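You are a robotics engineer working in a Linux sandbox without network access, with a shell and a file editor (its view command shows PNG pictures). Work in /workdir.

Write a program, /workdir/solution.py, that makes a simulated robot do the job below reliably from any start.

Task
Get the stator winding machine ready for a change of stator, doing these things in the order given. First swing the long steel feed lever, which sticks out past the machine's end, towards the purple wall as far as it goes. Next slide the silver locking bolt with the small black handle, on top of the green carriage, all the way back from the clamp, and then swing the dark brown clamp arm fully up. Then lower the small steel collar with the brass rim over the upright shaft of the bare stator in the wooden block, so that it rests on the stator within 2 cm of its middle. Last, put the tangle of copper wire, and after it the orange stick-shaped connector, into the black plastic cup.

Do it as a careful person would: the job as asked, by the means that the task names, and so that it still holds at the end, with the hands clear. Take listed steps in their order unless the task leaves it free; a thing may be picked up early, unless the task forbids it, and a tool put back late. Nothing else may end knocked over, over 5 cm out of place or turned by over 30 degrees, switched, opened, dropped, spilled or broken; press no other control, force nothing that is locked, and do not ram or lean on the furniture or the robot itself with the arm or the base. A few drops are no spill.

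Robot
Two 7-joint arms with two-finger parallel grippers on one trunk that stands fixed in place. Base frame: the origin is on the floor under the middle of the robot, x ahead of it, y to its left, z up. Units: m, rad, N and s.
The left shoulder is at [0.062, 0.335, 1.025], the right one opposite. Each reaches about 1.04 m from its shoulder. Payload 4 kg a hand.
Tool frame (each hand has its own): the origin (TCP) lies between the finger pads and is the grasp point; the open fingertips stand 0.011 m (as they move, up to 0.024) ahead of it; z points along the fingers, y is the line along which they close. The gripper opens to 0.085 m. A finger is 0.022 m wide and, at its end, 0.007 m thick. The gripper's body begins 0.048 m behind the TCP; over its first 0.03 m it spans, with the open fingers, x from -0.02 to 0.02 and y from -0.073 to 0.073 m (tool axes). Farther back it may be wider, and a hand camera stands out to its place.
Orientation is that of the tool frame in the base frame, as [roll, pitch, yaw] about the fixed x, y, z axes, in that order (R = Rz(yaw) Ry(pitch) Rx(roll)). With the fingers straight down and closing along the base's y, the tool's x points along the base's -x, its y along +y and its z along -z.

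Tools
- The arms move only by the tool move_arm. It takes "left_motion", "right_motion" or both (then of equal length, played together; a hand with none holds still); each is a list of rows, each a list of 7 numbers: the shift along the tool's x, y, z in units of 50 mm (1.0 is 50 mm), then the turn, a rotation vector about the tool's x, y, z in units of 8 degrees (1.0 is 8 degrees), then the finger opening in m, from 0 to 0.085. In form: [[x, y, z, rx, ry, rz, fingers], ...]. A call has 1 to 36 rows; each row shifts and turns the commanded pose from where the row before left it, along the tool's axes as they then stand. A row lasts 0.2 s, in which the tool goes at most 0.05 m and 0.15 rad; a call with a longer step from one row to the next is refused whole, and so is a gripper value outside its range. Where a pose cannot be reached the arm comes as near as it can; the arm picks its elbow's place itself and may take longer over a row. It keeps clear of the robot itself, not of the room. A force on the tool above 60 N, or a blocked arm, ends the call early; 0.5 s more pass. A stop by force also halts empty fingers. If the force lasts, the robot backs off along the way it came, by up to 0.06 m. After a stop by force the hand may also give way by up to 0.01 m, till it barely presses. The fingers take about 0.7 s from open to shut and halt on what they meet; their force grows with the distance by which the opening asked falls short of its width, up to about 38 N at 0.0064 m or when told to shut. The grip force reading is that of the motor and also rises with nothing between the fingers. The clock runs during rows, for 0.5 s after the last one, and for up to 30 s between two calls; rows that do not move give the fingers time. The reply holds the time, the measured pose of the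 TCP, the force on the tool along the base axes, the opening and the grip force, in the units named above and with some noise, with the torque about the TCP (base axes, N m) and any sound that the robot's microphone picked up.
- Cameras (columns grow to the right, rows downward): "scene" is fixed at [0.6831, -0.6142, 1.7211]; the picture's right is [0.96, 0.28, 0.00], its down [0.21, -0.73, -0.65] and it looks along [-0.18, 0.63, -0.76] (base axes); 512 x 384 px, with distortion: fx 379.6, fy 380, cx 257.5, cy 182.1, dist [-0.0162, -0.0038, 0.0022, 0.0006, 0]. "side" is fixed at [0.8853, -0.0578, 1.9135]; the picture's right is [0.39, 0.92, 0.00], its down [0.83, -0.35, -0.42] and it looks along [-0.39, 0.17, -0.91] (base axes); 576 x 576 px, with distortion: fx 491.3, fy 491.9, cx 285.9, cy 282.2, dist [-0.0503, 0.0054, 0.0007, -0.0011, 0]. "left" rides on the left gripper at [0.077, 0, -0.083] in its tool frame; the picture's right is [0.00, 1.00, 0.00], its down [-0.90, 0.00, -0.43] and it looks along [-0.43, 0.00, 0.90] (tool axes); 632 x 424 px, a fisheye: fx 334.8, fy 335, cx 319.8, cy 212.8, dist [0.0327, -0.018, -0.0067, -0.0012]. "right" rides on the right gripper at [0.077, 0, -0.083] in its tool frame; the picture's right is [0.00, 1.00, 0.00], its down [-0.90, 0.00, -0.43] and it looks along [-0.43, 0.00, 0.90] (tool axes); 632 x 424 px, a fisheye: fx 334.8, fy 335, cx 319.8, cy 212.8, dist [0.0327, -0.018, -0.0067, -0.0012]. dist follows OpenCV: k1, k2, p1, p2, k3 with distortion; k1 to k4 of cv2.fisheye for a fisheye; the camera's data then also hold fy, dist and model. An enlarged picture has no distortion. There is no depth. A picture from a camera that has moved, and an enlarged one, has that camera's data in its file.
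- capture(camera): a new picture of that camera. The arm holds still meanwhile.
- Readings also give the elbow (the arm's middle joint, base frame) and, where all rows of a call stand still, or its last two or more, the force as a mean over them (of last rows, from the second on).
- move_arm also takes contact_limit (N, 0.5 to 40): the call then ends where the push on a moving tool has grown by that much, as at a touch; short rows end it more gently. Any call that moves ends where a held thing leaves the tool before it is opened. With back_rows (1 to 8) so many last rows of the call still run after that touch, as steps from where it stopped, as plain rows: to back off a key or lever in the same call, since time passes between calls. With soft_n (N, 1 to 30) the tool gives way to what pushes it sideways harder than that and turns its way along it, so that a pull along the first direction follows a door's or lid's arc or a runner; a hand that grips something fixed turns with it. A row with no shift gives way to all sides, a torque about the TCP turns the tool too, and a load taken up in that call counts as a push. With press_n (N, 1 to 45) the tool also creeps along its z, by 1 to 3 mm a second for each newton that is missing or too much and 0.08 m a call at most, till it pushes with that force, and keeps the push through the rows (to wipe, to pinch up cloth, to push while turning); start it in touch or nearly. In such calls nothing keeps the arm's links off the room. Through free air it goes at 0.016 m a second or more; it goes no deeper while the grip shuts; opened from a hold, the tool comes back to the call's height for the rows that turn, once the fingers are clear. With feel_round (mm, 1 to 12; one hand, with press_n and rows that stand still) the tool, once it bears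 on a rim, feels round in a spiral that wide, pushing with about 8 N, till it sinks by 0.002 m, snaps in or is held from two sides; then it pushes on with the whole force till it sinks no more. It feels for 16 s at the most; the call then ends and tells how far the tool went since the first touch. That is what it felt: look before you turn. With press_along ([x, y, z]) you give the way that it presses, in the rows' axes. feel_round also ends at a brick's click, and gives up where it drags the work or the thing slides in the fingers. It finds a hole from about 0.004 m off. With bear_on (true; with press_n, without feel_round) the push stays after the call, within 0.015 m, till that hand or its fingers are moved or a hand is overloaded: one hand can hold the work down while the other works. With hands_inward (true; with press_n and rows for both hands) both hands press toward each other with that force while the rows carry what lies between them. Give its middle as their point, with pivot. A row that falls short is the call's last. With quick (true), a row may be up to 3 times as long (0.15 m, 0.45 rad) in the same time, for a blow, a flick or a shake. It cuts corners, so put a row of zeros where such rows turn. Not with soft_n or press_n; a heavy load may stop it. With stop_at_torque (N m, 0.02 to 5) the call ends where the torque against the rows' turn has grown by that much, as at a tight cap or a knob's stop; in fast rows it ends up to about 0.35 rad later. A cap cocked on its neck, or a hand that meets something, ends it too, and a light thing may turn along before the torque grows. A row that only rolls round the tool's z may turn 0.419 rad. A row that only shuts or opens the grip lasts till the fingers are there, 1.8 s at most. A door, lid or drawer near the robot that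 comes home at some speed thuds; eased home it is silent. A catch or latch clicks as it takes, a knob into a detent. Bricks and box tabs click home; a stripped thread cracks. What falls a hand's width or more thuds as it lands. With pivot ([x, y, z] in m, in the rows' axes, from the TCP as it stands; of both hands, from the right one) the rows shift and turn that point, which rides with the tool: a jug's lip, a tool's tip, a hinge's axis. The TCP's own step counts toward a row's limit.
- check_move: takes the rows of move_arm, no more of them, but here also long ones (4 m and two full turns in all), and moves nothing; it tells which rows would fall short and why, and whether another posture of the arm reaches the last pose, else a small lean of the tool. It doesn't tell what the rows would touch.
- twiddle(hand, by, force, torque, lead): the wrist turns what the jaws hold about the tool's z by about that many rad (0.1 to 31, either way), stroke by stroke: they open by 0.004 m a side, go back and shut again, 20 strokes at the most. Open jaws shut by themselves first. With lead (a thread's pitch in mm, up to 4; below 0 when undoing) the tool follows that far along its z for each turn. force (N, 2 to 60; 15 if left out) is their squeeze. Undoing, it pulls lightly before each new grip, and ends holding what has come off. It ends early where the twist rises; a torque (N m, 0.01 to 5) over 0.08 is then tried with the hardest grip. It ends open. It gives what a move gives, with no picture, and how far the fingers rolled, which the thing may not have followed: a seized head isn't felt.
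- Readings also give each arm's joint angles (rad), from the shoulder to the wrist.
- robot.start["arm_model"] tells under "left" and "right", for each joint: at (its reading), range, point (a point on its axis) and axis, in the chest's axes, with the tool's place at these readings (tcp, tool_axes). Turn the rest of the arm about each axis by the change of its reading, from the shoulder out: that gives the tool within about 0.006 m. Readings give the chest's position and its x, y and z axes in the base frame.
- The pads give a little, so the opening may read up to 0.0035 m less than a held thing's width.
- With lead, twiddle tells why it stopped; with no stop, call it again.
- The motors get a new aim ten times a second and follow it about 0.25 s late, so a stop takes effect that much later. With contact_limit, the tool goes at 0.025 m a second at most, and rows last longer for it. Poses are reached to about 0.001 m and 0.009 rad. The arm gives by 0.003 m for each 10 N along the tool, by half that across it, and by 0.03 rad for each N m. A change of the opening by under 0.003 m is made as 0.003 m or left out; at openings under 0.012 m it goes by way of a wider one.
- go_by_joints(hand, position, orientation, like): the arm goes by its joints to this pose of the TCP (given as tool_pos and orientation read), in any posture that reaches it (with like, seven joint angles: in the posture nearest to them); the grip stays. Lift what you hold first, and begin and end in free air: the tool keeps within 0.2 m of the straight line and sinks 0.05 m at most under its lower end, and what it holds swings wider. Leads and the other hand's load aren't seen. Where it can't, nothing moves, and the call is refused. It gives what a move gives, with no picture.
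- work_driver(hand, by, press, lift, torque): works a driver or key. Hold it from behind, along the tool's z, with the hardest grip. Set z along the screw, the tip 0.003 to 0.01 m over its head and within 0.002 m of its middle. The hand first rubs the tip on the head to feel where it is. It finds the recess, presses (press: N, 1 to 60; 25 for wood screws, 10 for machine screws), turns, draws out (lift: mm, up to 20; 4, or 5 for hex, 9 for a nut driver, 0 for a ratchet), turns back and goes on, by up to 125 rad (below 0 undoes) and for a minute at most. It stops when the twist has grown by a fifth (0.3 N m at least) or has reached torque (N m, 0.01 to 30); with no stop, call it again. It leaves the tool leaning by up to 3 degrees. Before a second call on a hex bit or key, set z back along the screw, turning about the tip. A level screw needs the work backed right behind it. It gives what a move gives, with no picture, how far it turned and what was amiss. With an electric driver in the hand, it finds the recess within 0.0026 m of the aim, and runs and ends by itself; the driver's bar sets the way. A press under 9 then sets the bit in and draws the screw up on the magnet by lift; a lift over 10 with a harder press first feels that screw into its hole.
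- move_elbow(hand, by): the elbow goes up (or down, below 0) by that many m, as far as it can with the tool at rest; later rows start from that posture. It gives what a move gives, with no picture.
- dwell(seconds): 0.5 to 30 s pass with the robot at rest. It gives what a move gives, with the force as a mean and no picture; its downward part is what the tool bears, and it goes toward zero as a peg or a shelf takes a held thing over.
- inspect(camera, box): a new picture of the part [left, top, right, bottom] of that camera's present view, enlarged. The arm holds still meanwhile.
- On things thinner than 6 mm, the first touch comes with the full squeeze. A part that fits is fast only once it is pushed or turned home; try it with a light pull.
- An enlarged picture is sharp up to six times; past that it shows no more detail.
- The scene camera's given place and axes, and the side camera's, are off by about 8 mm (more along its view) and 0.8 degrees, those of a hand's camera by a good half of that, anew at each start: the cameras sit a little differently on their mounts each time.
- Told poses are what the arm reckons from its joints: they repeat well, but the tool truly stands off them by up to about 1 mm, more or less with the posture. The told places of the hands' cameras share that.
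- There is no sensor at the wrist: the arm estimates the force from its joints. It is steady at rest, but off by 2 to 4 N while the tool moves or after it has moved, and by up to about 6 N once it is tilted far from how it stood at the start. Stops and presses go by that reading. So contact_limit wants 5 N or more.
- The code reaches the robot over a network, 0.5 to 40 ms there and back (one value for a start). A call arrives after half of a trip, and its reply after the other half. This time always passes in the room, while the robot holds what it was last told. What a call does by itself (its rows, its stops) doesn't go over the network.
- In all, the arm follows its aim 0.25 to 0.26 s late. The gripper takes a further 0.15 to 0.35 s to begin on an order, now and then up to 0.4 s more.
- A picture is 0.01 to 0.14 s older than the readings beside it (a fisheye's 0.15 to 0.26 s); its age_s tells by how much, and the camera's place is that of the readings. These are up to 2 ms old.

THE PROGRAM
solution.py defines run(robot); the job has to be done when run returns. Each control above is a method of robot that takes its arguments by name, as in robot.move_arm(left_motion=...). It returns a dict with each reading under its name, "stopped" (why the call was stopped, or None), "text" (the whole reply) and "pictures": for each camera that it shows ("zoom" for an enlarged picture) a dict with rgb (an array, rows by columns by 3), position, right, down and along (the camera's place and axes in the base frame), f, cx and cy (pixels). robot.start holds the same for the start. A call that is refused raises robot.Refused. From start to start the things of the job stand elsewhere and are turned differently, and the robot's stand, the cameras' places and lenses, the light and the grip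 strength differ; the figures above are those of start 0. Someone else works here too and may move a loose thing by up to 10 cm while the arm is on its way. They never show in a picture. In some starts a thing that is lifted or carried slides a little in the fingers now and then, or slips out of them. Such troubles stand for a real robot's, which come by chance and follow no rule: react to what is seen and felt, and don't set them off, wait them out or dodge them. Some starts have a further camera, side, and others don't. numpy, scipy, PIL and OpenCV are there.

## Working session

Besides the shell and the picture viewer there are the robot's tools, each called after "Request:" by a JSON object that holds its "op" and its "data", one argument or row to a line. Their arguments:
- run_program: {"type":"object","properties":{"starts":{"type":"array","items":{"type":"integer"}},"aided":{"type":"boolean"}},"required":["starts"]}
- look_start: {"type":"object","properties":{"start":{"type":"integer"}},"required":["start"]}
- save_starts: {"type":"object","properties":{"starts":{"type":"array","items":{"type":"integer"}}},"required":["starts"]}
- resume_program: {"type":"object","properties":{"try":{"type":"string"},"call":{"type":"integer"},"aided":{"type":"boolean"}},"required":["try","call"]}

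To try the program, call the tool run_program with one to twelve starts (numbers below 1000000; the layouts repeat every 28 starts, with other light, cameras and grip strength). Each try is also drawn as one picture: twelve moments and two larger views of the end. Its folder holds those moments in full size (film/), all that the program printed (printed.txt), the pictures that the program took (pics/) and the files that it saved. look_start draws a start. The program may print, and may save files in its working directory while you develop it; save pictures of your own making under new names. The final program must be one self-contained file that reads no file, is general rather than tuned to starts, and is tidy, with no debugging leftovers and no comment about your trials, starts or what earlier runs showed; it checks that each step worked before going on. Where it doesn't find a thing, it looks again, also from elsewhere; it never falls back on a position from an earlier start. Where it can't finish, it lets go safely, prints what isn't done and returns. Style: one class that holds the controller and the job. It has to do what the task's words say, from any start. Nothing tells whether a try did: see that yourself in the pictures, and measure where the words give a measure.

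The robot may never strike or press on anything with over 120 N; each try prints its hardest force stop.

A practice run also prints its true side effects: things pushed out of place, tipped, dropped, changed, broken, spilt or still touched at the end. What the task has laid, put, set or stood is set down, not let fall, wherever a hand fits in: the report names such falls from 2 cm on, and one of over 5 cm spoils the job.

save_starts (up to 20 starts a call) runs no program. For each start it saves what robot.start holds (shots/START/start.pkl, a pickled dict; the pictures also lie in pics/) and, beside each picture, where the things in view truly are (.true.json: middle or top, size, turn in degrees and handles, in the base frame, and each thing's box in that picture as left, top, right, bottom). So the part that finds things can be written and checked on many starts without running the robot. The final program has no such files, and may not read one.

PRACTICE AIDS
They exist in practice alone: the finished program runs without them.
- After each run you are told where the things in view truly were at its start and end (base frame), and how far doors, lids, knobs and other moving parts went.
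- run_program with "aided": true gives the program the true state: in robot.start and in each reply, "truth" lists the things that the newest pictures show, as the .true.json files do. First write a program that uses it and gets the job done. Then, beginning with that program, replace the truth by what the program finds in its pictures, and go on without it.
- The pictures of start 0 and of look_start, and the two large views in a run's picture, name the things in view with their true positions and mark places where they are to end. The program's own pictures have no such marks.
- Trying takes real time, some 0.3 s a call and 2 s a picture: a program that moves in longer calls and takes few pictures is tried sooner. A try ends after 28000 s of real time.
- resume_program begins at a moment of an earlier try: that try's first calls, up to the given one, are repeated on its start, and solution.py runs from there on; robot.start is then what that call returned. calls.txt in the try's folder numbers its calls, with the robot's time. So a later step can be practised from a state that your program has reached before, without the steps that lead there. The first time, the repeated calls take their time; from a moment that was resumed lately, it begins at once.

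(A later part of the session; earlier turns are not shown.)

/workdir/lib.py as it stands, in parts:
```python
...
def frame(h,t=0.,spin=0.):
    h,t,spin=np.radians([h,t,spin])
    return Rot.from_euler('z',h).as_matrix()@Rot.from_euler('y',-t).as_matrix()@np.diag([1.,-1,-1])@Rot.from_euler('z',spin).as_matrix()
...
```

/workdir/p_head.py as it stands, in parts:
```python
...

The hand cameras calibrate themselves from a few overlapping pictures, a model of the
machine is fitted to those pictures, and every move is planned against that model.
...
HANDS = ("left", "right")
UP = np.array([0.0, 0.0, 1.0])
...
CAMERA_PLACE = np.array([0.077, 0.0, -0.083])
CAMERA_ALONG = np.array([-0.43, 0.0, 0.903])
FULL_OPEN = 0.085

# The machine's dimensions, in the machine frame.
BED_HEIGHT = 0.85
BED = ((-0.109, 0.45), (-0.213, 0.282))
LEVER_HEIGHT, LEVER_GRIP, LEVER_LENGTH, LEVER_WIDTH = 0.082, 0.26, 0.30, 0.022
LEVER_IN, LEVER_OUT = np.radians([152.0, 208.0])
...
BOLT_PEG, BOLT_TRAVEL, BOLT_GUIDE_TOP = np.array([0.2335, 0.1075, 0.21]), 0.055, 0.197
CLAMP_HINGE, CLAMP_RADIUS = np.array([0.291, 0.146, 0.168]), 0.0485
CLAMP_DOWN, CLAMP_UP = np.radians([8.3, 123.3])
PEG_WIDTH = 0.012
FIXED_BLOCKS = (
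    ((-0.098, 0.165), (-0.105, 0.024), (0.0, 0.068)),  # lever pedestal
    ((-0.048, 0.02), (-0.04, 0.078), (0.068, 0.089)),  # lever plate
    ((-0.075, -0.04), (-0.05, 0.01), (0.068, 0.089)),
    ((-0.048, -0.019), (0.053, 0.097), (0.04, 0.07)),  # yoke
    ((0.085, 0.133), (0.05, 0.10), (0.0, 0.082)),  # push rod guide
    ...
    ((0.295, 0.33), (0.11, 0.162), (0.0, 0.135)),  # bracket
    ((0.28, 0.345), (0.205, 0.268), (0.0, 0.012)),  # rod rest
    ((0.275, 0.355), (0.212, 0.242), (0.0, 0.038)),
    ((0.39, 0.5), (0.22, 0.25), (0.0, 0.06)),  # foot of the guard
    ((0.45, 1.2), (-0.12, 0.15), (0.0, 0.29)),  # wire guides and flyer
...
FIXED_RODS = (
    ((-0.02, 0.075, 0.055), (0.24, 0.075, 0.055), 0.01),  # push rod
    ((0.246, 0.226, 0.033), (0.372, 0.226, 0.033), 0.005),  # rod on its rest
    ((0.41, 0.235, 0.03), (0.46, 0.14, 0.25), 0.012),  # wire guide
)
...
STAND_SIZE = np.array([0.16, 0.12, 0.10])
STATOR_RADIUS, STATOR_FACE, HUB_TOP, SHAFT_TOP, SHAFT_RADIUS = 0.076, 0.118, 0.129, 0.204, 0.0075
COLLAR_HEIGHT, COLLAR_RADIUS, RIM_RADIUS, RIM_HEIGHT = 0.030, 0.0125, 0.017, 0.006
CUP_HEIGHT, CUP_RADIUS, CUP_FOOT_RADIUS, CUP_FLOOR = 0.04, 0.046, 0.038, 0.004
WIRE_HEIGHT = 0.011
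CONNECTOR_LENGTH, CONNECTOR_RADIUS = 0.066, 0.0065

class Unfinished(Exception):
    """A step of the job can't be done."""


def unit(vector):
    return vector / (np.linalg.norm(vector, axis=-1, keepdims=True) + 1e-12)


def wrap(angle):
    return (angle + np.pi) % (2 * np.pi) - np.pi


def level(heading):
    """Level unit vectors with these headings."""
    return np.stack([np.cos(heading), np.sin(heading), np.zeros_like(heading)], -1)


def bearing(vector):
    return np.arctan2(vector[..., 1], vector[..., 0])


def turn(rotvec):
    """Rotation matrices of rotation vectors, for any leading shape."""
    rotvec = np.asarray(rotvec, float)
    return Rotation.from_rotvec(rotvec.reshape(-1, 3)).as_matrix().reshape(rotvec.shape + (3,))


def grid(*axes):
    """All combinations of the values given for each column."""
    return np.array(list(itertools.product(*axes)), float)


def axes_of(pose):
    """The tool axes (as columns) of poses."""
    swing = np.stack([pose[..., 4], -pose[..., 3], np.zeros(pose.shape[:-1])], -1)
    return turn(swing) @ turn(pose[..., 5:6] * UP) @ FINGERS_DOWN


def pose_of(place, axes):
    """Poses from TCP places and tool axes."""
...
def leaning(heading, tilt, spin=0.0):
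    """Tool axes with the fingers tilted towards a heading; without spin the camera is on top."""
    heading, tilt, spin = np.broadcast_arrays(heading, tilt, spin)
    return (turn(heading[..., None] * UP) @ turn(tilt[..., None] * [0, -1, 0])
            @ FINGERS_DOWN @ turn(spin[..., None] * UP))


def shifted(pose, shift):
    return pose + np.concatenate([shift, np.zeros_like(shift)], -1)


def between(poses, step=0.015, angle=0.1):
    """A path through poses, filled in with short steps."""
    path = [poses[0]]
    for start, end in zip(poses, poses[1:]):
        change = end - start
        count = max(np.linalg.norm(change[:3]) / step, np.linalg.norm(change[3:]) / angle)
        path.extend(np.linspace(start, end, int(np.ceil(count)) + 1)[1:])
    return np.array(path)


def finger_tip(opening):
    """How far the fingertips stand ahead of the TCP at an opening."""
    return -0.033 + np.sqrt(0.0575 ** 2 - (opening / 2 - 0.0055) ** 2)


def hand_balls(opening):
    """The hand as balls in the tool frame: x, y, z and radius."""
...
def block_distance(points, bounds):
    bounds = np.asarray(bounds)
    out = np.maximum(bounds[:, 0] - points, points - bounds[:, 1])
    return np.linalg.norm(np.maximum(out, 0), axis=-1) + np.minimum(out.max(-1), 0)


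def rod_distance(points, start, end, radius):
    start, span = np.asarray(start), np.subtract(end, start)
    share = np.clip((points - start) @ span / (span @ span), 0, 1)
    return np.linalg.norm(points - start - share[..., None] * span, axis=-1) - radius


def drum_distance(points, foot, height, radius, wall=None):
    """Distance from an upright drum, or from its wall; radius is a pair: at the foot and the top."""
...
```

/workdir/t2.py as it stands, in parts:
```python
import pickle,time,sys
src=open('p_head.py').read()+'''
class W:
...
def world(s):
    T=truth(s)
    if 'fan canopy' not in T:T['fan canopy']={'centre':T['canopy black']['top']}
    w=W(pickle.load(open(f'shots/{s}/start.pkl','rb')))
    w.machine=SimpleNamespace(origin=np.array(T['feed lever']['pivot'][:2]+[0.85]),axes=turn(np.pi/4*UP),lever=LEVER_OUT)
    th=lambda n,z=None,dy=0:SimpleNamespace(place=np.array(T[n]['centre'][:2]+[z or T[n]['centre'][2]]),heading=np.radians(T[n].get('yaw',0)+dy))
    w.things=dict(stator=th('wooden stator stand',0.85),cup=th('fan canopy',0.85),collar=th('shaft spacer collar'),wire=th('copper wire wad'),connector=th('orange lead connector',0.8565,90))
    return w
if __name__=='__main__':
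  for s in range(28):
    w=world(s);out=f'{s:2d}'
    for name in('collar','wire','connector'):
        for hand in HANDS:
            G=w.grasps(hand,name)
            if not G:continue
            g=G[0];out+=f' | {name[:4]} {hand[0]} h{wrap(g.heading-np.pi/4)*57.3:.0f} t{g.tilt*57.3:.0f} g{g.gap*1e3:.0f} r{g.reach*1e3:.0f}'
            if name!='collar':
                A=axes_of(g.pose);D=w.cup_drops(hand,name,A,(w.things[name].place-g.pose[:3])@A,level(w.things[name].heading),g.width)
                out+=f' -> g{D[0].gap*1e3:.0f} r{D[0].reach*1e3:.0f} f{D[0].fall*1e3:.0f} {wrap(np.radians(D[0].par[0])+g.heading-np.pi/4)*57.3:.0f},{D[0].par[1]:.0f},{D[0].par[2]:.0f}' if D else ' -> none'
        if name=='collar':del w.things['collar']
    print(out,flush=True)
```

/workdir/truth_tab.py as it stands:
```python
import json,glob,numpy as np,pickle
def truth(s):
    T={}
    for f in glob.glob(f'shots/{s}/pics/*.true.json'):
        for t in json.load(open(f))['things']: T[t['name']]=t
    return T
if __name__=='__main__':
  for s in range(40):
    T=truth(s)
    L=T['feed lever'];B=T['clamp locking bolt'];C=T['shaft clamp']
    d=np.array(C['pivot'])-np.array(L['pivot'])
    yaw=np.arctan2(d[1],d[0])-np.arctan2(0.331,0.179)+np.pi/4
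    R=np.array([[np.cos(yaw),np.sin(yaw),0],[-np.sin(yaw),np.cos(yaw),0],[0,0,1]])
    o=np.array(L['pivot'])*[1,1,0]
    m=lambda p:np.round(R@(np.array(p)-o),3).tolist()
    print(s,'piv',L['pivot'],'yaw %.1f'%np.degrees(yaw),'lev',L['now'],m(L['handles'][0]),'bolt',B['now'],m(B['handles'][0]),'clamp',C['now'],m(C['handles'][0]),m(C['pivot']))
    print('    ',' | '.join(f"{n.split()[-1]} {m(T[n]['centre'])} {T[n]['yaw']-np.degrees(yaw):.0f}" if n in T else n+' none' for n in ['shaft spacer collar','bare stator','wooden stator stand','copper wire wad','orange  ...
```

View /workdir/v/a.png

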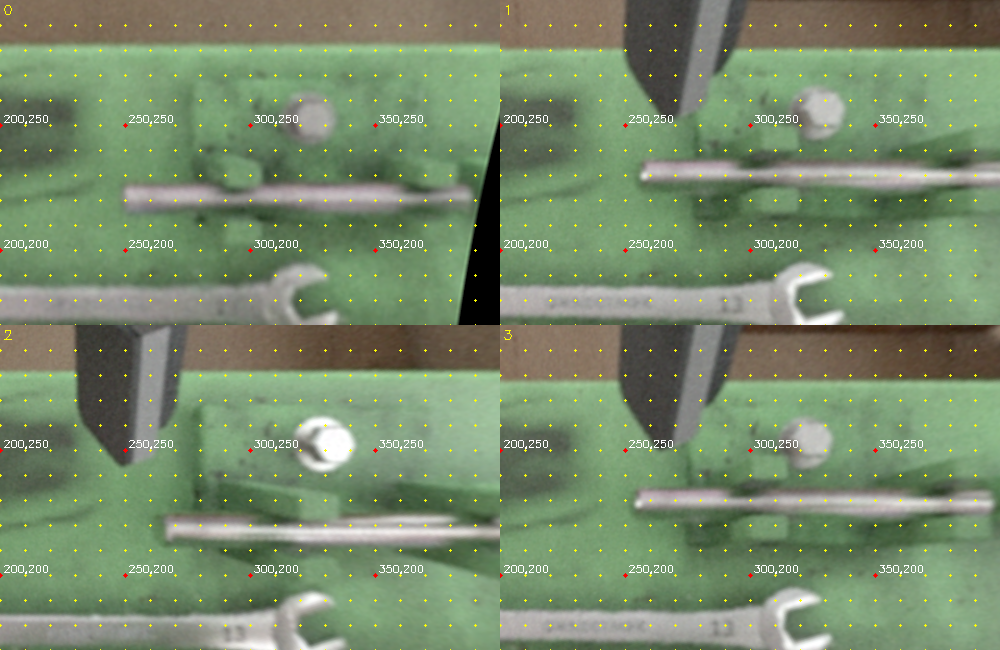

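```bash
cd /workdir && python3 - <<'E'
s=open('p_head.py').read()
s=s.replace("""    ((0.28, 0.345), (0.205, 0.268), (0.0, 0.012)),  # rod rest
    ((0.275, 0.355), (0.212, 0.242), (0.0, 0.038)),
""","""    ((0.277, 0.38), (0.212, 0.268), (0.0, 0.007)),  # rod rest
    ((0.285, 0.36), (0.21, 0.24), (0.0, 0.04)),
    ((0.312, 0.332), (0.24, 0.263), (0.0, 0.018)),
""")
s=s.replace('''class Unfinished(Exception):
    """A step of the job can't be done."""


''','')
open('p_head.py','w').write(s)
E
cat > p_plan.py <<'E'

    # ----- The model of the workplace -----

    def to_base(self, points):
        return np.asarray(points, float) @ self.machine.axes.T + self.machine.origin

    def to_machine(self, points):
        return (points - self.machine.origin) @ self.machine.axes

    def moving_rods(self):
        """The lever, the bolt and the clamp as they stand now, as rods in the machine frame."""
        way = level(self.machine.lever)
        peg = BOLT_PEG - [self.machine.bolt, 0, 0]
        knob = clamp_peg(self.machine.clamp)
        hinge = np.array([CLAMP_HINGE[0], BOLT_PEG[1], CLAMP_HINGE[2]])
        return {"lever": [(0.06 * way + LEVER_HEIGHT * UP, LEVER_LENGTH * way + LEVER_HEIGHT * UP, LEVER_WIDTH / 2)],
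                "bolt": [(peg - 0.015 * UP, peg + 0.006 * UP, 0.005),
                         (peg + [0, 0, -0.024], peg + [0.08, 0, -0.024], 0.007)],
                "clamp": [(knob - [0, 0.03, 0], knob, PEG_WIDTH / 2),
                          (hinge, hinge + 1.15 * (knob - CLAMP_HINGE), 0.009)]}

    def free_space(self, points, spare=()):
        """How far points (base frame) are from everything known, but for the things to spare."""
        local = self.to_machine(points)
        gaps = [block_distance(local, bounds) for bounds in FIXED_BLOCKS]
        gaps += [rod_distance(local, *rod) for rod in FIXED_RODS]
        gaps += [rod_distance(local, *rod) for name, rods in self.moving_rods().items()
                 if name not in spare for rod in rods]
        gaps.append(block_distance(local, BED + ((-BED_HEIGHT, 0.0),)) + (0.008 if "bed" in spare else 0))
        if "stator" not in self.things:
            gaps.append(block_distance(local, ((-0.32, 0.45), (-0.25, 0.35), (0.0, SHAFT_TOP + 0.015))))
        for name, thing in self.things.items():
            if name in spare:
                continue
            if name == "stator":
                half = STAND_SIZE / 2
                gaps.append(block_distance((points - thing.place - half[2] * UP) @ turn(thing.heading * UP),
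                                           np.stack([-half, half], 1)))
                gaps.append(drum_distance(points, thing.place + STAND_SIZE[2] * UP,
                                          STATOR_FACE + 0.004 - STAND_SIZE[2], (STATOR_RADIUS,) * 2))
                if "shaft" not in spare:
                    gaps.append(drum_distance(points, thing.place, SHAFT_TOP, (SHAFT_RADIUS,) * 2))
            elif name == "cup":
                gaps.append(drum_distance(points, thing.place, CUP_HEIGHT, (CUP_FOOT_RADIUS, CUP_RADIUS - 0.001), 0.002))
            elif name == "collar":
                gaps.append(np.linalg.norm(points - thing.place, axis=-1) - 0.02)
        return np.min(gaps, 0)

    def clearance(self, poses, opening, spare=(), load=None):
        """The least gap between the hand (and its load, as balls) and its surroundings at poses."""
        balls = hand_balls(opening) if load is None else np.vstack([hand_balls(opening), load])
        points = poses[..., None, :3] + balls[:, :3] @ np.swapaxes(axes_of(poses), -1, -2)
        return (self.free_space(points, spare) - balls[:, 3]).min(-1)

    def reach(self, hand, poses):
        """What the arm has to spare at poses, in metres; below zero they are out of its reach."""
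        arm = self.arms[hand]
        along = axes_of(poses)[..., 2]
        span = poses[..., :3] - arm.wrist * along - arm.shoulder
        length, out = np.linalg.norm(span, axis=-1), np.linalg.norm(span[..., :2], axis=-1)
        bend = np.arccos(np.clip((length ** 2 + arm.fore ** 2 - arm.upper ** 2) / (2 * length * arm.fore), -1, 1))
        slope = np.arctan2(span[..., 2], out) - bend
        forearm = level(bearing(span)) * np.cos(slope)[..., None] + np.sin(slope)[..., None] * UP
        wrist_bend = np.arccos(np.clip((forearm * along).sum(-1), -1, 1))
        roll = np.abs(poses[..., 5] - bearing(span))
        return np.min([arm.upper + arm.fore - 0.008 - length, out - 0.2,
                       0.25 * (arm.bend_limit - 0.04 - wrist_bend), 0.1 * (2.5 - roll)], 0)

    def route(self, hand, goal, opening, spare=(), load=None):
        """A short path with good clearance from where the hand is to a goal."""
        start, shoulder = self.aim[hand], self.arms[hand].shoulder
        ends = np.array([start, goal])
        inward = -level(bearing(ends[:, :3] - shoulder))
        aside = level(bearing(goal - start) + np.pi / 2)
        options = [[start, goal]]
        for height, pull, swerve in grid((0.0, 0.13, 0.17, 0.22, 0.27, 0.32), (0, 0.05, 0.12), (0, -0.08, 0.08)):
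            rise = np.maximum(self.machine.origin[2] + height - ends[:, 2:3], 0)
            first, last = shifted(ends, rise * UP + pull * inward)
            options.append([start, first, shifted((first + last) / 2, swerve * aside), last, goal])
        options.sort(key=lambda stops: np.linalg.norm(np.diff(stops, axis=0)[:, :3], axis=1).sum())
        at_ends = self.clearance(ends, opening, spare, load) - 0.002
        stretch = min(0.0, self.reach(hand, ends).min()) - 0.002
        best, best_lack = None, np.inf
        for stops in options:
            path = between(stops)
            if self.reach(hand, path).min() < stretch:
                continue
            from_ends = np.linalg.norm(path[:, None, :3] - ends[:, :3], axis=-1)
            wanted = np.minimum(0.025, (at_ends + 0.2 * from_ends).min(1))
            gaps = self.clearance(path, opening, spare, load)
            lack = (wanted - gaps).max()
            if lack <= 0:
                return stops[1:]
            if lack < best_lack and gaps.min() > min(0.004, at_ends.min()):
                best, best_lack = stops[1:], lack
        return best

    def choose(self, hand, ways, merits, openings, spare, load=None, enough=0.007):
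        """The best of several ways (each a row of poses), by their merit, reach and clearance."""
        reach = self.reach(hand, ways).min(1)
        roll = np.abs(ways[:, 0, 5] - bearing(ways[:, 0, :3] - self.arms[hand].shoulder))
        merits = merits + 0.15 * np.minimum(reach, 0.025) - 0.0004 * roll
        openings = np.broadcast_to(openings, merits.shape)
        order = [k for k in np.argsort(-merits) if reach[k] > 0]
        best = None
        for first in range(0, len(order), 60):
            batch = np.array(order[first:first + 60])
            if best and merits[batch[0]] + enough <= best.merit:
                break
            for opening in np.unique(openings[batch]):
                picked = batch[openings[batch] == opening]
                gaps = np.full(len(picked), enough)
                for stage in range(ways.shape[1]):
                    alive = (gaps > 0) & (merits[picked] + gaps > (best.merit if best else -1))
                    picked, gaps = picked[alive], gaps[alive]
                    if len(picked):
                        gaps = np.minimum(gaps, self.clearance(ways[picked, stage], opening, spare, load))
                for k, gap in zip(picked, gaps):
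                    if gap > 0 and (not best or merits[k] + gap > best.merit):
                        best = SimpleNamespace(hand=hand, way=ways[k], opening=opening, merit=merits[k] + gap, gap=gap)
        return best

    def plan_grasp(self, hand, name):
        """The best way for a hand to take a thing: poses from the grip back to free air."""
        thing = self.things[name]
        tilts, headings = np.radians(np.arange(-20, 61, 5)), np.radians(np.arange(0, 360, 10))
        floors, slides = (0.0015,), (0,)
        if name == "collar":
            top, liked_tilt, floors = COLLAR_HEIGHT, 0.4, (RIM_HEIGHT + 0.002, RIM_HEIGHT + 0.006, RIM_HEIGHT + 0.01)
            tilts = tilts[(tilts > -0.01) & (tilts < 0.8)]
        elif name == "wire":
            top, liked_tilt = WIRE_SIZE[2], 0.15
        else:
            top, liked_tilt, slides = 2 * CONNECTOR_RADIUS, 0.2, (0, -0.008, 0.008)
            headings = thing.heading + np.radians([0, -8, 8, 180, 172, 188])
        heading, tilt, floor, slide, slant = grid(headings, tilts, floors, slides, (0, 0.5, 1)).T
        askew = np.abs(np.sin(heading - thing.heading)) * (name != "collar")
        width = {"collar": 2 * COLLAR_RADIUS + 0 * askew, "connector": 2 * CONNECTOR_RADIUS + 0.022 * askew,
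                 "wire": np.hypot(WIRE_SIZE[0] * askew, WIRE_SIZE[1] * np.sqrt(1 - askew ** 2))}[name]
        axes = leaning(heading, tilt)
        pad = grid(np.linspace(-0.011, 0.011, 12), (0,), finger_tip(width.min()) - np.linspace(0, 0.037, 19))
        pad = pad @ np.swapaxes(axes, 1, 2)
        rise = floor - pad[..., 2].min(1)
        touching = (pad[..., 2] + rise[:, None] < top)[..., None]
        middle = (pad * touching).sum(1) / touching.sum(1)
        places = (thing.place + slide[:, None] * level(thing.heading) - middle * [1, 1, 0]
                  + (rise - top / 2)[:, None] * UP)
        back = unit(UP - slant[:, None] * (axes[..., 2] + UP))
        ways = shifted(pose_of(places, axes)[:, None], np.array([0, 0.015, 0.03, 0.05, 0.08])[:, None] * back[:, None])
        merits = (-0.006 * np.abs(tilt - liked_tilt) - 0.004 * askew - 0.15 * np.abs(slide) - 0.0004 * slant
                  - 0.4 * (floor - min(floors)))
        return self.choose(hand, ways, merits, np.round((width + 0.011) / 0.002) * 0.002, (name, "bed"))

    def plan_drop(self, hand, name, axes, centre, way, width):
        """The best way to lay a thing in the cup; it is held with these tool axes, at a centre
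        (tool frame), and lies along a level way."""
        cup = self.things["cup"].place
        half = CONNECTOR_LENGTH / 2 - 0.004 if name == "connector" else 0.008
        radius = CONNECTOR_RADIUS if name == "connector" else WIRE_SIZE[2] / 2
        load = np.array([np.append(centre + k * half * (way @ axes), radius) for k in (-1, 0, 1)])
        spots = np.vstack([np.zeros(3), (0.006 if name == "connector" else 0.014) * level(np.arange(6) * np.pi / 3)])
        yaw, pitch, roll, spot = grid(np.radians(np.arange(0, 360, 15)), np.radians([0, -12, 12, -24, 24]),
                                      np.radians([0, -15, 15]), range(len(spots))).T
        new = (turn(yaw[:, None] * UP) @ turn(pitch[:, None] * np.cross(UP, way)) @ turn(roll[:, None] * way) @ axes)
        balls = np.vstack([load, hand_balls(width + 0.01)[:12]])
        lowest = ((balls[:, :3] @ np.swapaxes(new, 1, 2))[..., 2] - balls[:, 3]).min(1)
        under = WIRE_SIZE[2] if name == "connector" else 0.0
        places = cup + spots[spot.astype(int)] - (new @ centre) * [1, 1, 0]
        places[:, 2] += CUP_FLOOR + under + 0.002 - lowest
        fall = (places + new @ centre)[:, 2] - cup[2] - CUP_FLOOR - radius
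        ways = shifted(pose_of(places, new)[:, None], np.array([0, 0.02, 0.045, 0.07])[:, None] * UP)
        merits = -0.2 * fall - 0.001 * (np.abs(roll) + np.abs(pitch)) - 0.0003 * (spot > 0)
        return self.choose(hand, ways, merits, width + 0.01, (name, "bed"), load)
E
sed -i 's/^WIRE_HEIGHT = 0.011/WIRE_SIZE = np.array([0.032, 0.022, 0.011])/' p_head.py
cat >> p_head.py <<'E'


def clamp_peg(angle):
    """The grip on the clamp's peg (machine frame) at angles of the clamp."""
    return CLAMP_HINGE + CLAMP_RADIUS * np.stack([np.cos(angle), np.zeros_like(angle), np.sin(angle)], -1)
E
python3 - <<'E'
s=open('/workdir/t2.py').read()
s=s[:s.index("if __name__")].replace("lever=LEVER_OUT","lever=LEVER_OUT,bolt=BOLT_TRAVEL,clamp=CLAMP_UP")+'''if __name__=='__main__':
  for s in range(28):
    w=world(s);out=f'{s:2d}';t=time.time()
    for name in('collar','wire','connector'):
        for hand in HANDS:
            g=w.plan_grasp(hand,name)
            if not g:continue
            p=g.way[0];A=axes_of(p);out+=f' | {name[:4]} {hand[0]} h{wrap(p[5]-np.pi/4)*57.3:.0f} t{np.linalg.norm(p[3:5])*57.3:.0f} z{p[2]*1e3-850:.0f} g{g.gap*1e3:.0f}'
            if name!='collar':
                D=w.plan_drop(hand,name,A,(w.things[name].place-p[:3])@A,level(w.things[name].heading),g.opening-0.011)
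                out+=f' -> g{D.gap*1e3:.0f} t{np.linalg.norm(D.way[0][3:5])*57.3:.0f}' if D else ' -> none'
        if name=='collar':del w.things['collar']
    print(out,'%.1fs'%(time.time()-t),flush=True)
'''
open('/workdir/t2.py','w').write(s)
E
python3 t2.py
```

```text
 0 | coll l h-65 t20 z38 g7 | coll r h-65 t20 z38 g7 | wire l h-25 t5 z26 g7 -> g7 t5 | wire r h5 t15 z27 g7 -> g7 t15 | conn l h-8 t45 z27 g7 -> g6 t33 | conn r h-8 t25 z28 g7 -> g6 t13 1.3s
 1 | coll l h-105 t25 z34 g7 | coll r h-55 t30 z34 g7 | wire l h-85 t10 z27 g7 -> g7 t10 | wire r h-25 t40 z27 g7 -> g1 t25 | conn l h-8 t55 z25 g7 -> g6 t43 | conn r h0 t45 z27 g7 -> g6 t35 1.1s
 2 | coll l h-65 t25 z38 g6 | coll r h-65 t30 z42 g6 | wire l h-55 t20 z28 g0 -> g7 t5 | conn r h-8 t25 z28 g7 -> g6 t22 1.0s
 3 | coll l h-115 t25 z34 g7 | coll r h35 t5 z33 g3 | wire l h-85 t10 z27 g7 -> g7 t10 | wire r h-35 t20 z28 g7 -> g4 t11 | conn l h-8 t35 z28 g7 -> g6 t35 | conn r h-8 t25 z28 g7 -> g6 t13 1.4s
 4 | coll l h-65 t25 z38 g5 | coll r h-65 t30 z42 g6 | wire l h-5 t5 z26 g7 -> g7 t5 | wire r h15 t25 z28 g5 -> g7 t11 | conn r h-8 t25 z28 g7 -> g6 t13 1.2s
 5 | coll l h-65 t25 z38 g5 | coll r h-55 t40 z42 g0 | wire l h-55 t30 z27 g3 -> g7 t13 | conn r h-8 t25 z28 g7 -> g3 t31 0.9s
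 6 | coll l h-65 t25 z38 g5 | coll r h-65 t30 z42 g6 | wire l h-45 t10 z27 g3 -> g7 t10 | wire r h-25 t30 z27 g0 -> g5 t20 | conn l h-8 t40 z27 g7 -> g6 t40 | conn r h-8 t25 z28 g7 -> g6 t22 1.9s
 7 | coll l h-65 t25 z38 g5 | coll r h-65 t30 z42 g6 | wire l h-145 t10 z27 g7 -> g7 t10 | wire r h25 t30 z27 g7 -> g7 t18 | conn l h-8 t40 z27 g7 -> g6 t40 | conn r h-8 t25 z28 g7 -> g6 t22 1.1s
 8 | coll l h-65 t30 z42 g6 | coll r h-65 t30 z42 g6 | wire l h-35 t10 z27 g7 -> g7 t10 | wire r h-35 t35 z27 g7 -> g7 t11 | conn l h-8 t50 z26 g6 -> g6 t38 | conn r h0 t45 z27 g7 -> g6 t35 1.4s
 9 | coll l h-65 t25 z38 g5 | wire l h-55 t20 z28 g1 -> g7 t12 | conn l h-8 t35 z28 g7 -> g6 t35 | conn r h-8 t35 z28 g7 -> g6 t29 1.3s
10 | coll l h-115 t30 z34 g6 | wire l h-55 t25 z28 g2 -> g7 t8 | conn r h-8 t35 z28 g7 -> g6 t29 0.8s
11 | coll l h-65 t25 z38 g5 | coll r h-65 t25 z38 g5 | wire l h-55 t20 z28 g0 -> g7 t5 | wire r h-45 t30 z27 g1 -> g7 t11 | conn l h-8 t35 z28 g7 -> g6 t35 | conn r h-8 t25 z28 g7 -> g6 t13 1.6s
12 | coll l h-65 t25 z38 g6 | coll r h-55 t25 z38 g2 | wire l h-85 t10 z27 g6 -> g7 t10 | conn l h-8 t35 z28 g7 -> g6 t35 | conn r h-8 t35 z28 g7 -> g6 t23 1.3s
13 | coll l h-125 t30 z34 g7 | wire l h-55 t25 z28 g2 -> g7 t8 | wire r h-35 t35 z27 g0 -> g7 t16 | conn l h-8 t40 z27 g7 -> g6 t40 | conn r h-8 t25 z28 g7 -> g6 t22 1.4s
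14 | coll l h-65 t25 z42 g7 | coll r h-55 t25 z38 g1 | wire l h-85 t10 z27 g3 -> g7 t10 | wire r h-25 t35 z27 g1 -> g6 t17 | conn l h-8 t35 z28 g7 -> g6 t35 | conn r h-8 t35 z28 g7 -> g6 t23 1.5s
15 | coll l h-65 t25 z38 g6 | coll r h-55 t40 z42 g0 | wire l h-15 t5 z26 g7 -> g7 t5 | wire r h5 t35 z27 g3 -> none | conn l h-8 t25 z28 g7 -> g6 t25 | conn r h-8 t25 z28 g7 -> g0 t31 1.3s
16 | coll l h-135 t20 z34 g7 | wire l h-25 t0 z25 g7 -> g7 t0 | wire r h5 t35 z27 g1 -> g2 t23 | conn l h-8 t35 z28 g7 -> g6 t35 | conn r h-8 t25 z28 g7 -> g3 t31 1.1s
17 | coll l h-65 t25 z38 g6 | coll r h-65 t25 z38 g6 | wire l h-85 t10 z27 g7 -> g7 t10 | wire r h-35 t20 z28 g7 -> g4 t11 | conn r h-8 t25 z28 g7 -> g6 t13 1.1s
18 | coll l h-65 t25 z38 g6 | coll r h-65 t25 z38 g6 | wire l h-85 t15 z27 g3 -> g7 t15 | wire r h-65 t35 z27 g4 -> g7 t7 | conn r h-8 t35 z28 g7 -> g6 t23 1.4s
19 | coll l h-75 t10 z34 g7 | coll r h-65 t20 z38 g7 | wire l h25 t10 z27 g7 -> g7 t10 | wire r h25 t25 z28 g7 -> g7 t13 | conn l h0 t45 z27 g7 -> g6 t33 | conn r h0 t45 z27 g7 -> g6 t35 1.2s
20 | coll l h-135 t15 z34 g7 | coll r h-15 t10 z34 g5 | wire l h-45 t10 z27 g7 -> g7 t10 | wire r h-15 t35 z27 g7 -> g7 t16 | conn l h-8 t35 z28 g7 -> g6 t35 | conn r h-8 t35 z28 g7 -> g6 t23 1.0s
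21 | coll l h-65 t25 z38 g6 | coll r h-65 t25 z38 g6 | wire l h25 t5 z26 g7 -> g7 t5 | wire r h5 t15 z27 g7 -> g7 t15 | conn l h-8 t35 z28 g7 -> g6 t35 | conn r h-8 t25 z28 g7 -> g6 t13 1.2s
22 | coll l h-65 t25 z38 g6 | coll r h-65 t30 z42 g6 | wire l h-45 t25 z28 g0 -> g7 t6 | conn l h-8 t35 z28 g7 -> g6 t35 | conn r h-8 t35 z28 g7 -> g6 t23 1.3s
23 | coll l h-65 t25 z38 g5 | coll r h-65 t30 z42 g6 | wire l h-85 t15 z27 g1 -> g7 t15 | wire r h-35 t30 z27 g3 -> g2 t20 | conn r h-8 t25 z28 g7 -> g6 t22 1.2s
24 | coll l h-105 t25 z34 g7 | coll r h-35 t15 z34 g6 | wire l h5 t10 z27 g7 -> g7 t10 | wire r h5 t35 z27 g7 -> g5 t16 | conn l h-8 t35 z28 g7 -> g6 t35 | conn r h-8 t25 z28 g7 -> g6 t22 1.0s
25 | coll l h-65 t20 z38 g7 | coll r h-65 t25 z38 g6 | wire l h-35 t0 z25 g7 -> g7 t0 | wire r h-5 t20 z28 g7 -> g5 t11 | conn l h-8 t40 z27 g7 -> g6 t40 | conn r h-8 t25 z28 g7 -> g6 t13 1.1s
26 | coll l h-65 t25 z34 g7 | coll r h-65 t25 z34 g7 | wire l h-85 t10 z27 g7 -> g7 t10 | wire r h15 t20 z28 g7 -> g7 t5 | conn l h0 t45 z27 g7 -> g6 t33 | conn r h0 t45 z27 g7 -> g6 t35 1.1s
27 | coll l h-65 t25 z38 g5 | coll r h-55 t35 z42 g2 | wire l h-135 t5 z26 g7 -> g7 t5 | wire r h5 t40 z27 g6 -> g2 t29 | conn l h-8 t35 z28 g7 -> g6 t35 | conn r h-8 t25 z28 g7 -> g3 t31 1.1s
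```

```bash
cd /workdir && cat > p_init.py <<'E'


class StatorChange:
    """The robot's controller and the job."""

    def __init__(self, robot):
        self.robot = robot
        self.state = robot.start
        self.arms = {hand: self.read_arm(hand) for hand in HANDS}
        self.aim = {hand: self.measured(hand) for hand in HANDS}
        self.grip = {hand: self.state[f"{hand}_opening"] for hand in HANDS}
        self.mount = {hand: np.zeros(6) for hand in HANDS}
        self.views = []
        self.machine = None
        self.things = {}
        self.held = None

    def read_arm(self, hand):
        model = self.state["arm_model"][hand]
        joints = np.array(model["point"])
        upper, fore, wrist = np.linalg.norm(np.diff([*joints[1::2], model["tcp"]], axis=0), axis=1)
        return SimpleNamespace(shoulder=joints[1] + self.state["chest position"], upper=upper, fore=fore,
                               wrist=wrist, bend_limit=model["range"][5][1])
E
cat > p_move.py <<'E'

    # ----- Moving -----

    def measured(self, hand):
        axes = Rotation.from_euler("xyz", self.state[f"{hand}_orientation"]).as_matrix()
        pose = pose_of(np.array(self.state[f"{hand}_tool_pos"]), axes)
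        out = bearing(pose[:3] - self.arms[hand].shoulder)
        pose[5] = out + wrap(pose[5] - out)
        return pose

    def move(self, hand, stops, step=0.035, pushing=False, **options):
        """Take a hand through poses, and tell whether nothing stopped it. With pushing, the next
        move starts from the pose asked for and not from the one reached."""
        path = between([self.aim[hand], *stops], step)
        axes = axes_of(path)
        shifts = np.einsum("ni,nij->nj", np.diff(path[:, :3], axis=0), axes[:-1])
        turns = Rotation.from_matrix(np.swapaxes(axes[:-1], 1, 2) @ axes[1:]).as_rotvec()
        rows = np.column_stack([shifts / ROW_SHIFT, turns / ROW_TURN, np.full(len(shifts), self.grip[hand])])
        for part in np.array_split(rows, -(-len(rows) // MOST_ROWS)):
            self.state = self.robot.move_arm(**{f"{hand}_motion": part.tolist()}, **options)
            if self.state["stopped"]:
                break
        arrived = not self.state["stopped"]
        self.aim[hand] = path[-1] if pushing and arrived else self.measured(hand)
        return arrived

    def fingers(self, hand, opening):
        """Set the fingers and tell the opening that they come to."""
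        self.grip[hand] = float(np.clip(opening, 0, FULL_OPEN))
        self.state = self.robot.move_arm(**{f"{hand}_motion": [[0] * 6 + [self.grip[hand]]] * 3})
        return self.state[f"{hand}_opening"]

    def travel(self, hand, goal, spare=()):
        """Take a hand to a pose through free air."""
        load = self.held.balls if self.held else None
        stops = self.route(hand, goal, self.held.width if self.held else self.grip[hand], spare, load)
        return stops is not None and self.move(hand, stops, step=0.025 if self.held else 0.035)

    def rest_pose(self, hand):
        """A pose high up and to the side, from which the camera overlooks the workplace."""
        side = np.sign(self.arms[hand].shoulder[1])
        return pose_of(self.arms[hand].shoulder + [0.34, 0.05 * side, 0.22], leaning(-0.6 * side, 0.9))

    def rest(self, hand):
        if np.linalg.norm(self.aim[hand][:3] - self.rest_pose(hand)[:3]) > 0.01:
            self.travel(hand, self.rest_pose(hand))

    def make_room(self, hand):
        """Take the other hand out of this one's way."""
        self.rest(HANDS[1 - HANDS.index(hand)])

    # ----- Looking -----

    def snap(self, hand):
        """A settled picture from a hand's camera."""
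        self.state = self.robot.dwell(seconds=0.5)
        view = view_of(self.robot.capture(camera=hand)["pictures"][hand])
        view.hand, view.tool, view.opening = hand, self.measured(hand), self.state[f"{hand}_opening"]
        seat_view(view, self.mount[hand])
        self.views.append(view)
        return view

    def vantages(self, hand, target, count, distances=(0.3, 0.36, 0.42)):
        """Well spread poses from which a hand's camera has a clear sight of a point."""
        out = bearing(target - self.arms[hand].shoulder)
        heading, tilt, spin, distance = grid(out + np.radians(np.arange(-45, 46, 15)), np.radians([10, 25, 40, 55]),
                                             np.radians([-50, 0, 50]), distances).T
        axes = leaning(heading, tilt, spin)
        cameras = target - distance[:, None] * (axes @ CAMERA_ALONG)
        poses = pose_of(cameras - axes @ CAMERA_PLACE, axes)
        usable = self.reach(hand, poses) > 0.01
        poses, cameras, distance = poses[usable], cameras[usable], distance[usable]
        usable = self.clearance(poses, self.grip[hand], (), self.held.balls if self.held else None) > 0.03
        poses, cameras, distance = poses[usable], cameras[usable], distance[usable]
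        if not len(poses):
            return []
        marks = np.column_stack([unit(cameras - target), 0.5 * poses[:, 5]])
        apart = np.linalg.norm(marks - marks.mean(0), axis=1)
        chosen = [np.argmin(apart + 3 * distance)]
        while len(chosen) < count:
            apart = np.linalg.norm(marks[:, None] - marks[chosen], axis=-1).min(1)
            chosen.append(np.argmax(apart - 2 * distance))
        poses = poses[np.unique(chosen)]
        order = min(itertools.permutations(poses),
                    key=lambda way: np.linalg.norm(np.diff([self.aim[hand], *way], axis=0) * POSE_WEIGHTS, axis=1).sum())
        return list(order)

    def look(self, hand, target, count, **options):
        """Pictures of a point from several sides."""
        self.make_room(hand)
        return [self.snap(hand) for pose in self.vantages(hand, target, count, **options) if self.travel(hand, pose)]
E
cat > p_see.py <<'E'


def view_of(picture):
    """A picture with its camera's data."""
    told = Rotation.from_matrix(np.array([picture[key] for key in ("right", "down", "along")]).T).as_matrix()
    return SimpleNamespace(rgb=picture["rgb"], told_axes=told, told_place=np.array(picture["position"]),
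                           focal=np.array([picture["f"], picture["fy"]]), dist=np.array(picture["dist"]),
                           centre=np.array([picture["cx"], picture["cy"]]), features=None, maps=None)


def seat_view(view, mount):
    """Place a view's camera, which sits on its mount with this shift and turn."""
    view.place = view.told_place + view.told_axes @ mount[:3]
    view.axes = view.told_axes @ turn(mount[3:])
E
cat > p_job.py <<'E'

    # ----- The job -----

    def survey(self):
        for hand in HANDS:
            self.move(hand, [self.rest_pose(hand)])
            self.snap(hand)
        self.find_machine()
        self.look("left", self.to_base([0.14, 0.15, 0.05]), 5)
        self.look("right", self.to_base([-0.02, 0.05, 0.05]), 5)
        self.refresh()

    def work_handle(self, hand, hover, way, opening, fork, limit, slack, spare):
        """Put the fingers round a handle at the first pose of a way, and push it along the way."""
        self.make_room(hand)
        if not self.travel(hand, hover, spare):
            return False
        self.fingers(hand, opening)
        self.snap(hand)
        arrived = self.move(hand, way[:1], contact_limit=10)
        if arrived:
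            self.fingers(hand, fork)
            self.move(hand, way[1:], pushing=True, contact_limit=limit)
        return arrived

    def swing_lever(self):
        hand, yaw = "right", bearing(self.machine.axes[:, 0])
        angles = np.linspace(self.machine.lever, LEVER_OUT + 0.05, 16)
        way = pose_of(self.to_base(LEVER_GRIP * level(angles) + (LEVER_HEIGHT + 0.008) * UP),
                      leaning(yaw + angles - np.pi, 0.0))
        self.work_handle(hand, shifted(way[0], 0.07 * UP), way, 0.06, 0.03, 20, 0, ("lever",))
        here = self.measured(hand)
        self.machine.lever = LEVER_OUT
        print('lever end', np.degrees(bearing(self.to_machine(here[:3])) % (2 * np.pi)))
        self.move(hand, [here], pushing=True)
        self.fingers(hand, 0.06)
        self.move(hand, [shifted(here, 0.08 * UP)])
        self.snap(hand)
        self.look(hand, self.to_base([-0.08, 0.05, 0.02]), 1)

    def slide_bolt(self):
        hand, yaw = "left", bearing(self.machine.axes[:, 0])
        axes = leaning(yaw - np.pi / 2, 0.96)
        places = BOLT_PEG + [0, 0.011, 0.013] - np.array([self.machine.bolt, BOLT_TRAVEL + 0.012])[:, None] * [1, 0, 0]
        way = pose_of(self.to_base(places), axes)
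        hover = shifted(way[0], -0.05 * axes[:, 2])
        self.work_handle(hand, hover, way, 0.035, 0.018, 20, 0, ("bolt",))
        here = self.measured(hand)
        self.machine.bolt = BOLT_TRAVEL
        print('bolt end', self.to_machine(here[:3]))
        here = shifted(here, 0.004 * self.machine.axes[:, 0])
        self.move(hand, [here], pushing=True)
        self.fingers(hand, 0.035)
        self.move(hand, [shifted(here, -0.06 * axes[:, 2])])
        self.snap(hand)

    def clamp_poses(self, angles):
        roll = 0.52 + 0.7 * (angles - CLAMP_DOWN) + CLAMP_DOWN - np.pi / 2
        axes = self.machine.axes @ turn(roll[:, None] * [0, -1, 0]) @ leaning(-np.pi / 2, np.pi / 2)
        return pose_of(self.to_base(clamp_peg(angles)), axes)

    def raise_clamp(self):
        hand = "left"
        way = self.clamp_poses(np.linspace(self.machine.clamp, CLAMP_UP + 0.22, 20))
        back = 0.06 * self.machine.axes[:, 1]
        self.work_handle(hand, shifted(way[0], back), way, 0.03, 0.018, 35, 0, ("clamp",))
        here = self.to_machine(self.measured(hand)[:3]) - CLAMP_HINGE
        print('clamp end', np.degrees(np.arctan2(here[2], here[0])))
        self.machine.clamp = CLAMP_UP
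        here = self.clamp_poses(np.array([CLAMP_UP]))[0]
        self.move(hand, [here], pushing=True)
        self.fingers(hand, 0.03)
        self.move(hand, [shifted(here, back)])
        self.snap(hand)

    def take(self, name):
        for _ in range(5):
            plans = [plan for plan in (self.plan_grasp(hand, name) for hand in HANDS) if plan]
            if not plans:
                raise RuntimeError(f"no hand can get at the {name}")
            plan = max(plans, key=lambda plan: plan.merit)
            hand, before = plan.hand, self.things[name].place
            print('plan', name, hand, plan.way[0], plan.gap, plan.opening)
            self.make_room(hand)
            self.fingers(hand, plan.opening)
            if not self.travel(hand, plan.way[-1], (name,)):
                continue
            self.snap(hand)
            self.refresh()
            change = self.things[name].place - before
            if np.linalg.norm(change) > 0.004:
                print('MOVED', name, change)
                continue
            way = shifted(plan.way, change)
            self.move(hand, way[-2:-4:-1])
            self.snap(hand)
            self.refresh()
            self.move(hand, way[-4::-1], contact_limit=10)
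            self.snap(hand)
            width = self.fingers(hand, 0)
            width = self.fingers(hand, 0)
            thing, pose = self.things[name], self.measured(hand)
            axes = axes_of(pose)
            self.snap(hand)
            self.move(hand, way[1:], step=0.015)
            if self.state[f"{hand}_opening"] > 0.004:
                centre = (thing.place - pose[:3]) @ axes
                self.held = SimpleNamespace(hand=hand, name=name, width=width, axes=axes, centre=centre,
                                            way=level(thing.heading), balls=np.array([[*centre, 0.02]]))
                del self.things[name]
                self.snap(hand)
                return
        raise RuntimeError(f"the {name} can't be taken")

    def fit_collar(self):
        self.take("collar")
        held, hand = self.held, self.held.hand
        shaft = self.things["stator"].place
        axes = turn(np.radians(np.arange(0, 360, 10))[:, None] * UP) @ held.axes
        seat = pose_of(shaft + (HUB_TOP + COLLAR_HEIGHT / 2) * UP - axes @ held.centre, axes)
        lifts = np.array([0, 0.03, 0.06, SHAFT_TOP - HUB_TOP + 0.02])
        plan = self.choose(hand, shifted(seat[:, None], lifts[:, None] * UP), np.zeros(len(seat)), 0.04, ())
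        print('seat', plan.way[0], plan.gap)
        back = -0.04 * level(plan.way[0][5])
        self.travel(hand, shifted(plan.way[-1], back))
        self.snap(hand)
        self.refresh()
        way = shifted(plan.way, self.things["stator"].place - shaft)
        self.move(hand, [shifted(way[-1], back / 2)])
        self.snap(hand)
        self.move(hand, way[-1:])
        self.move(hand, [shifted(way[-1], -0.015 * UP)])
        self.snap(hand)
        self.move(hand, [shifted(way[0], -0.003 * UP)], contact_limit=8)
        print('left above seat', self.aim[hand][:3] - way[0][:3])
        if self.aim[hand][2] - way[0][2] > 0.06:
            self.state = self.robot.move_arm(**{f"{hand}_motion": [[0] * 7] * 3}, press_n=8, feel_round=4,
                                             press_along=(-UP @ axes_of(self.aim[hand])).tolist())
            print(self.state["text"][:600])
            self.aim[hand] = self.measured(hand)
            print('felt', self.aim[hand][:3] - way[0][:3])
            self.move(hand, [shifted(self.aim[hand], (way[0][2] - self.aim[hand][2] - 0.003) * UP)], contact_limit=8)
            print('left above seat', self.aim[hand][:3] - way[0][:3])
        self.snap(hand)
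        self.fingers(hand, 0.045)
        self.held = None
        self.move(hand, [shifted(self.aim[hand], 0.09 * UP)])
        self.snap(hand)

    def put_in_cup(self, name):
        self.take(name)
        held, hand = self.held, self.held.hand
        for _ in range(3):
            cup = self.things["cup"].place
            plan = self.plan_drop(hand, name, held.axes, held.centre, held.way, held.width)
            print('drop', plan.way[0], plan.gap)
            self.travel(hand, plan.way[-1])
            self.snap(hand)
            self.refresh()
            if np.linalg.norm(self.things["cup"].place - cup) < 0.003:
                break
            print('MOVED cup')
        self.move(hand, plan.way[-2::-1], contact_limit=8)
        self.snap(hand)
        self.fingers(hand, plan.opening)
        self.held = None
        self.move(hand, plan.way[1:])
        self.snap(hand)

    def run(self):
        self.survey()
        self.swing_lever()
        self.refresh()
        self.slide_bolt()
        self.raise_clamp()
        self.look("left", self.to_base([0.24, 0.12, 0.15]), 2)
        self.fit_collar()
        self.put_in_cup("wire")
        self.put_in_cup("connector")
        for hand in HANDS:
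            self.rest(hand)
E
cat > p_dev.py <<'E'


import pickle, traceback, time
np.set_printoptions(suppress=True, precision=4, linewidth=200)


class Spy:
    def __init__(s, robot):
        s._r = robot; s.start = robot.start; s.Refused = robot.Refused; s.truth = {}; s.last = None; s.n = 0
        s.note(robot.start.get('truth'))
    def note(s, t):
        if isinstance(t, dict): t = t.get('things')
        s.last = t
        for x in t or []: s.truth[x['name']] = x
    def __getattr__(s, name):
        def call(**kw):
            r = getattr(s._r, name)(**kw); s.n += 1
            if name == 'capture': s.note(r.get('truth'))
            if name in ('move_arm', 'go_by_joints'):
                h = kw.get('hand') or ('left' if 'left_motion' in kw else 'right')
                odd = [k for k in r if ' ' in k and 'joint' not in k and 'chest' not in k]
                print(f"  [{s.n}] t{r['time_s']:.0f} {h[0]} n{len(kw.get(h + '_motion', []))} {r[h + '_tool_pos']} F{r[h + '_ft_force']} o{r[h + '_opening']} g{r[h + '_gripper_force']} q{np.round(r[h + '_joint angles'], 1).tolist()}",
                      r['stopped'] or '', r.get('heard') or '', odd or '')
            return r
        return call


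class Dev(StatorChange):
    def snap(self, hand):
        v = super().snap(hand)
        import sys
        f = sys._getframe(1); tags = []
        while f and len(tags) < 4:
            tags.append(f.f_code.co_name + (':' + f.f_locals['name'] if isinstance(f.f_locals.get('name'), str) else '')); f = f.f_back
        v.tag = tags; v.truth = self.robot.last; v.call = self.robot.n; v.held = self.held.name if self.held else None
        print(f"  [{self.robot.n}] snap {len(self.views) - 1} {hand} {tags[:3]}")
        return v
    def dump(self):
        pickle.dump(dict(views=[{k: x for k, x in vars(v).items() if k not in ('rgb', 'features', 'maps')} for v in self.views],
                         start={k: x for k, x in self.robot.start.items() if k != 'pictures'}), open('meta.pkl', 'wb'))


class Aided(Dev):
    def find_machine(self):
        T = self.robot.truth
        self.machine = SimpleNamespace(origin=np.array(T['feed lever']['pivot'][:2] + [0.85]), axes=turn(np.pi / 4 * UP), lever=LEVER_IN, bolt=0.0, clamp=CLAMP_DOWN)
    def refresh(self):
        T = self.robot.truth
        for name, key, dy in (('stator', 'wooden stator stand', 0), ('cup', 'fan canopy', 0), ('collar', 'shaft spacer collar', 0), ('wire', 'copper wire wad', 0), ('connector', 'orange lead connector', 90)):
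            if self.held and self.held.name == name: continue
            if key in T:
                p = np.array(T[key]['centre'])
                if name in ('stator', 'cup'): p[2] = 0.85
                self.things[name] = SimpleNamespace(place=p, heading=np.radians(T[key]['yaw'] + dy))
            elif name == 'cup' and 'canopy black' in T:
                self.things[name] = SimpleNamespace(place=np.array(T['canopy black']['top'][:2] + [0.85]), heading=0.0)


def run(robot):
    job = (Aided if MODE == 'aided' else Dev)(Spy(robot))
    t = time.process_time()
    try:
        job.run()
    except Exception:
        print(traceback.format_exc())
    print('cpu', time.process_time() - t)
    job.dump()
E
python3 - <<'E'
s=open('/workdir/p_head.py').read()
s=s.replace("FULL_OPEN = 0.085\n","FULL_OPEN = 0.085\nROW_SHIFT, ROW_TURN, MOST_ROWS = 0.05, np.radians(8), 36\nPOSE_WEIGHTS = np.array([1, 1, 1, 0.3, 0.3, 0.3])\n")
s=s.replace("np.linspace(start, end, int(np.ceil(count)) + 1)[1:]","np.linspace(start, end, int(count) + 2)[1:]")
open('/workdir/p_head.py','w').write(s)
E
cat > build.py <<'E'
import sys,os
mode=sys.argv[1]
parts=['p_head','p_see','p_init','p_plan','p_move']+(['p_find'] if os.path.exists('p_find.py') else [])+['p_job']
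src=''.join(open(p+'.py').read() for p in parts)
if mode=='final':src+='\n\ndef run(robot):\n    StatorChange(robot).run()\n'
else:src+=f'\n\nMODE = {mode!r}\n'+open('p_dev.py').read()
compile(src,'solution.py','exec')
open(sys.argv[2] if len(sys.argv)>2 else 'solution.py','w').write(src)
E
python3 build.py aided; cat runs/007_start0/calls.txt | head -5; python3 -c "
import pickle;p=pickle.load(open('runs/006_start0/p08_left.pkl','rb'));print(type(p['truth']),[k for k in p])"
```

```text
1 6.2 s move_arm
2 7.7 s move_arm
3 8.6 s move_arm
4 9.8 s move_arm
5 12.8 s move_arm
<class 'list'> ['position', 'right', 'down', 'along', 'f', 'cx', 'cy', 'fy', 'dist', 'model', 'age_s', 'rgb', 'truth', 'tool', 'opening']
```

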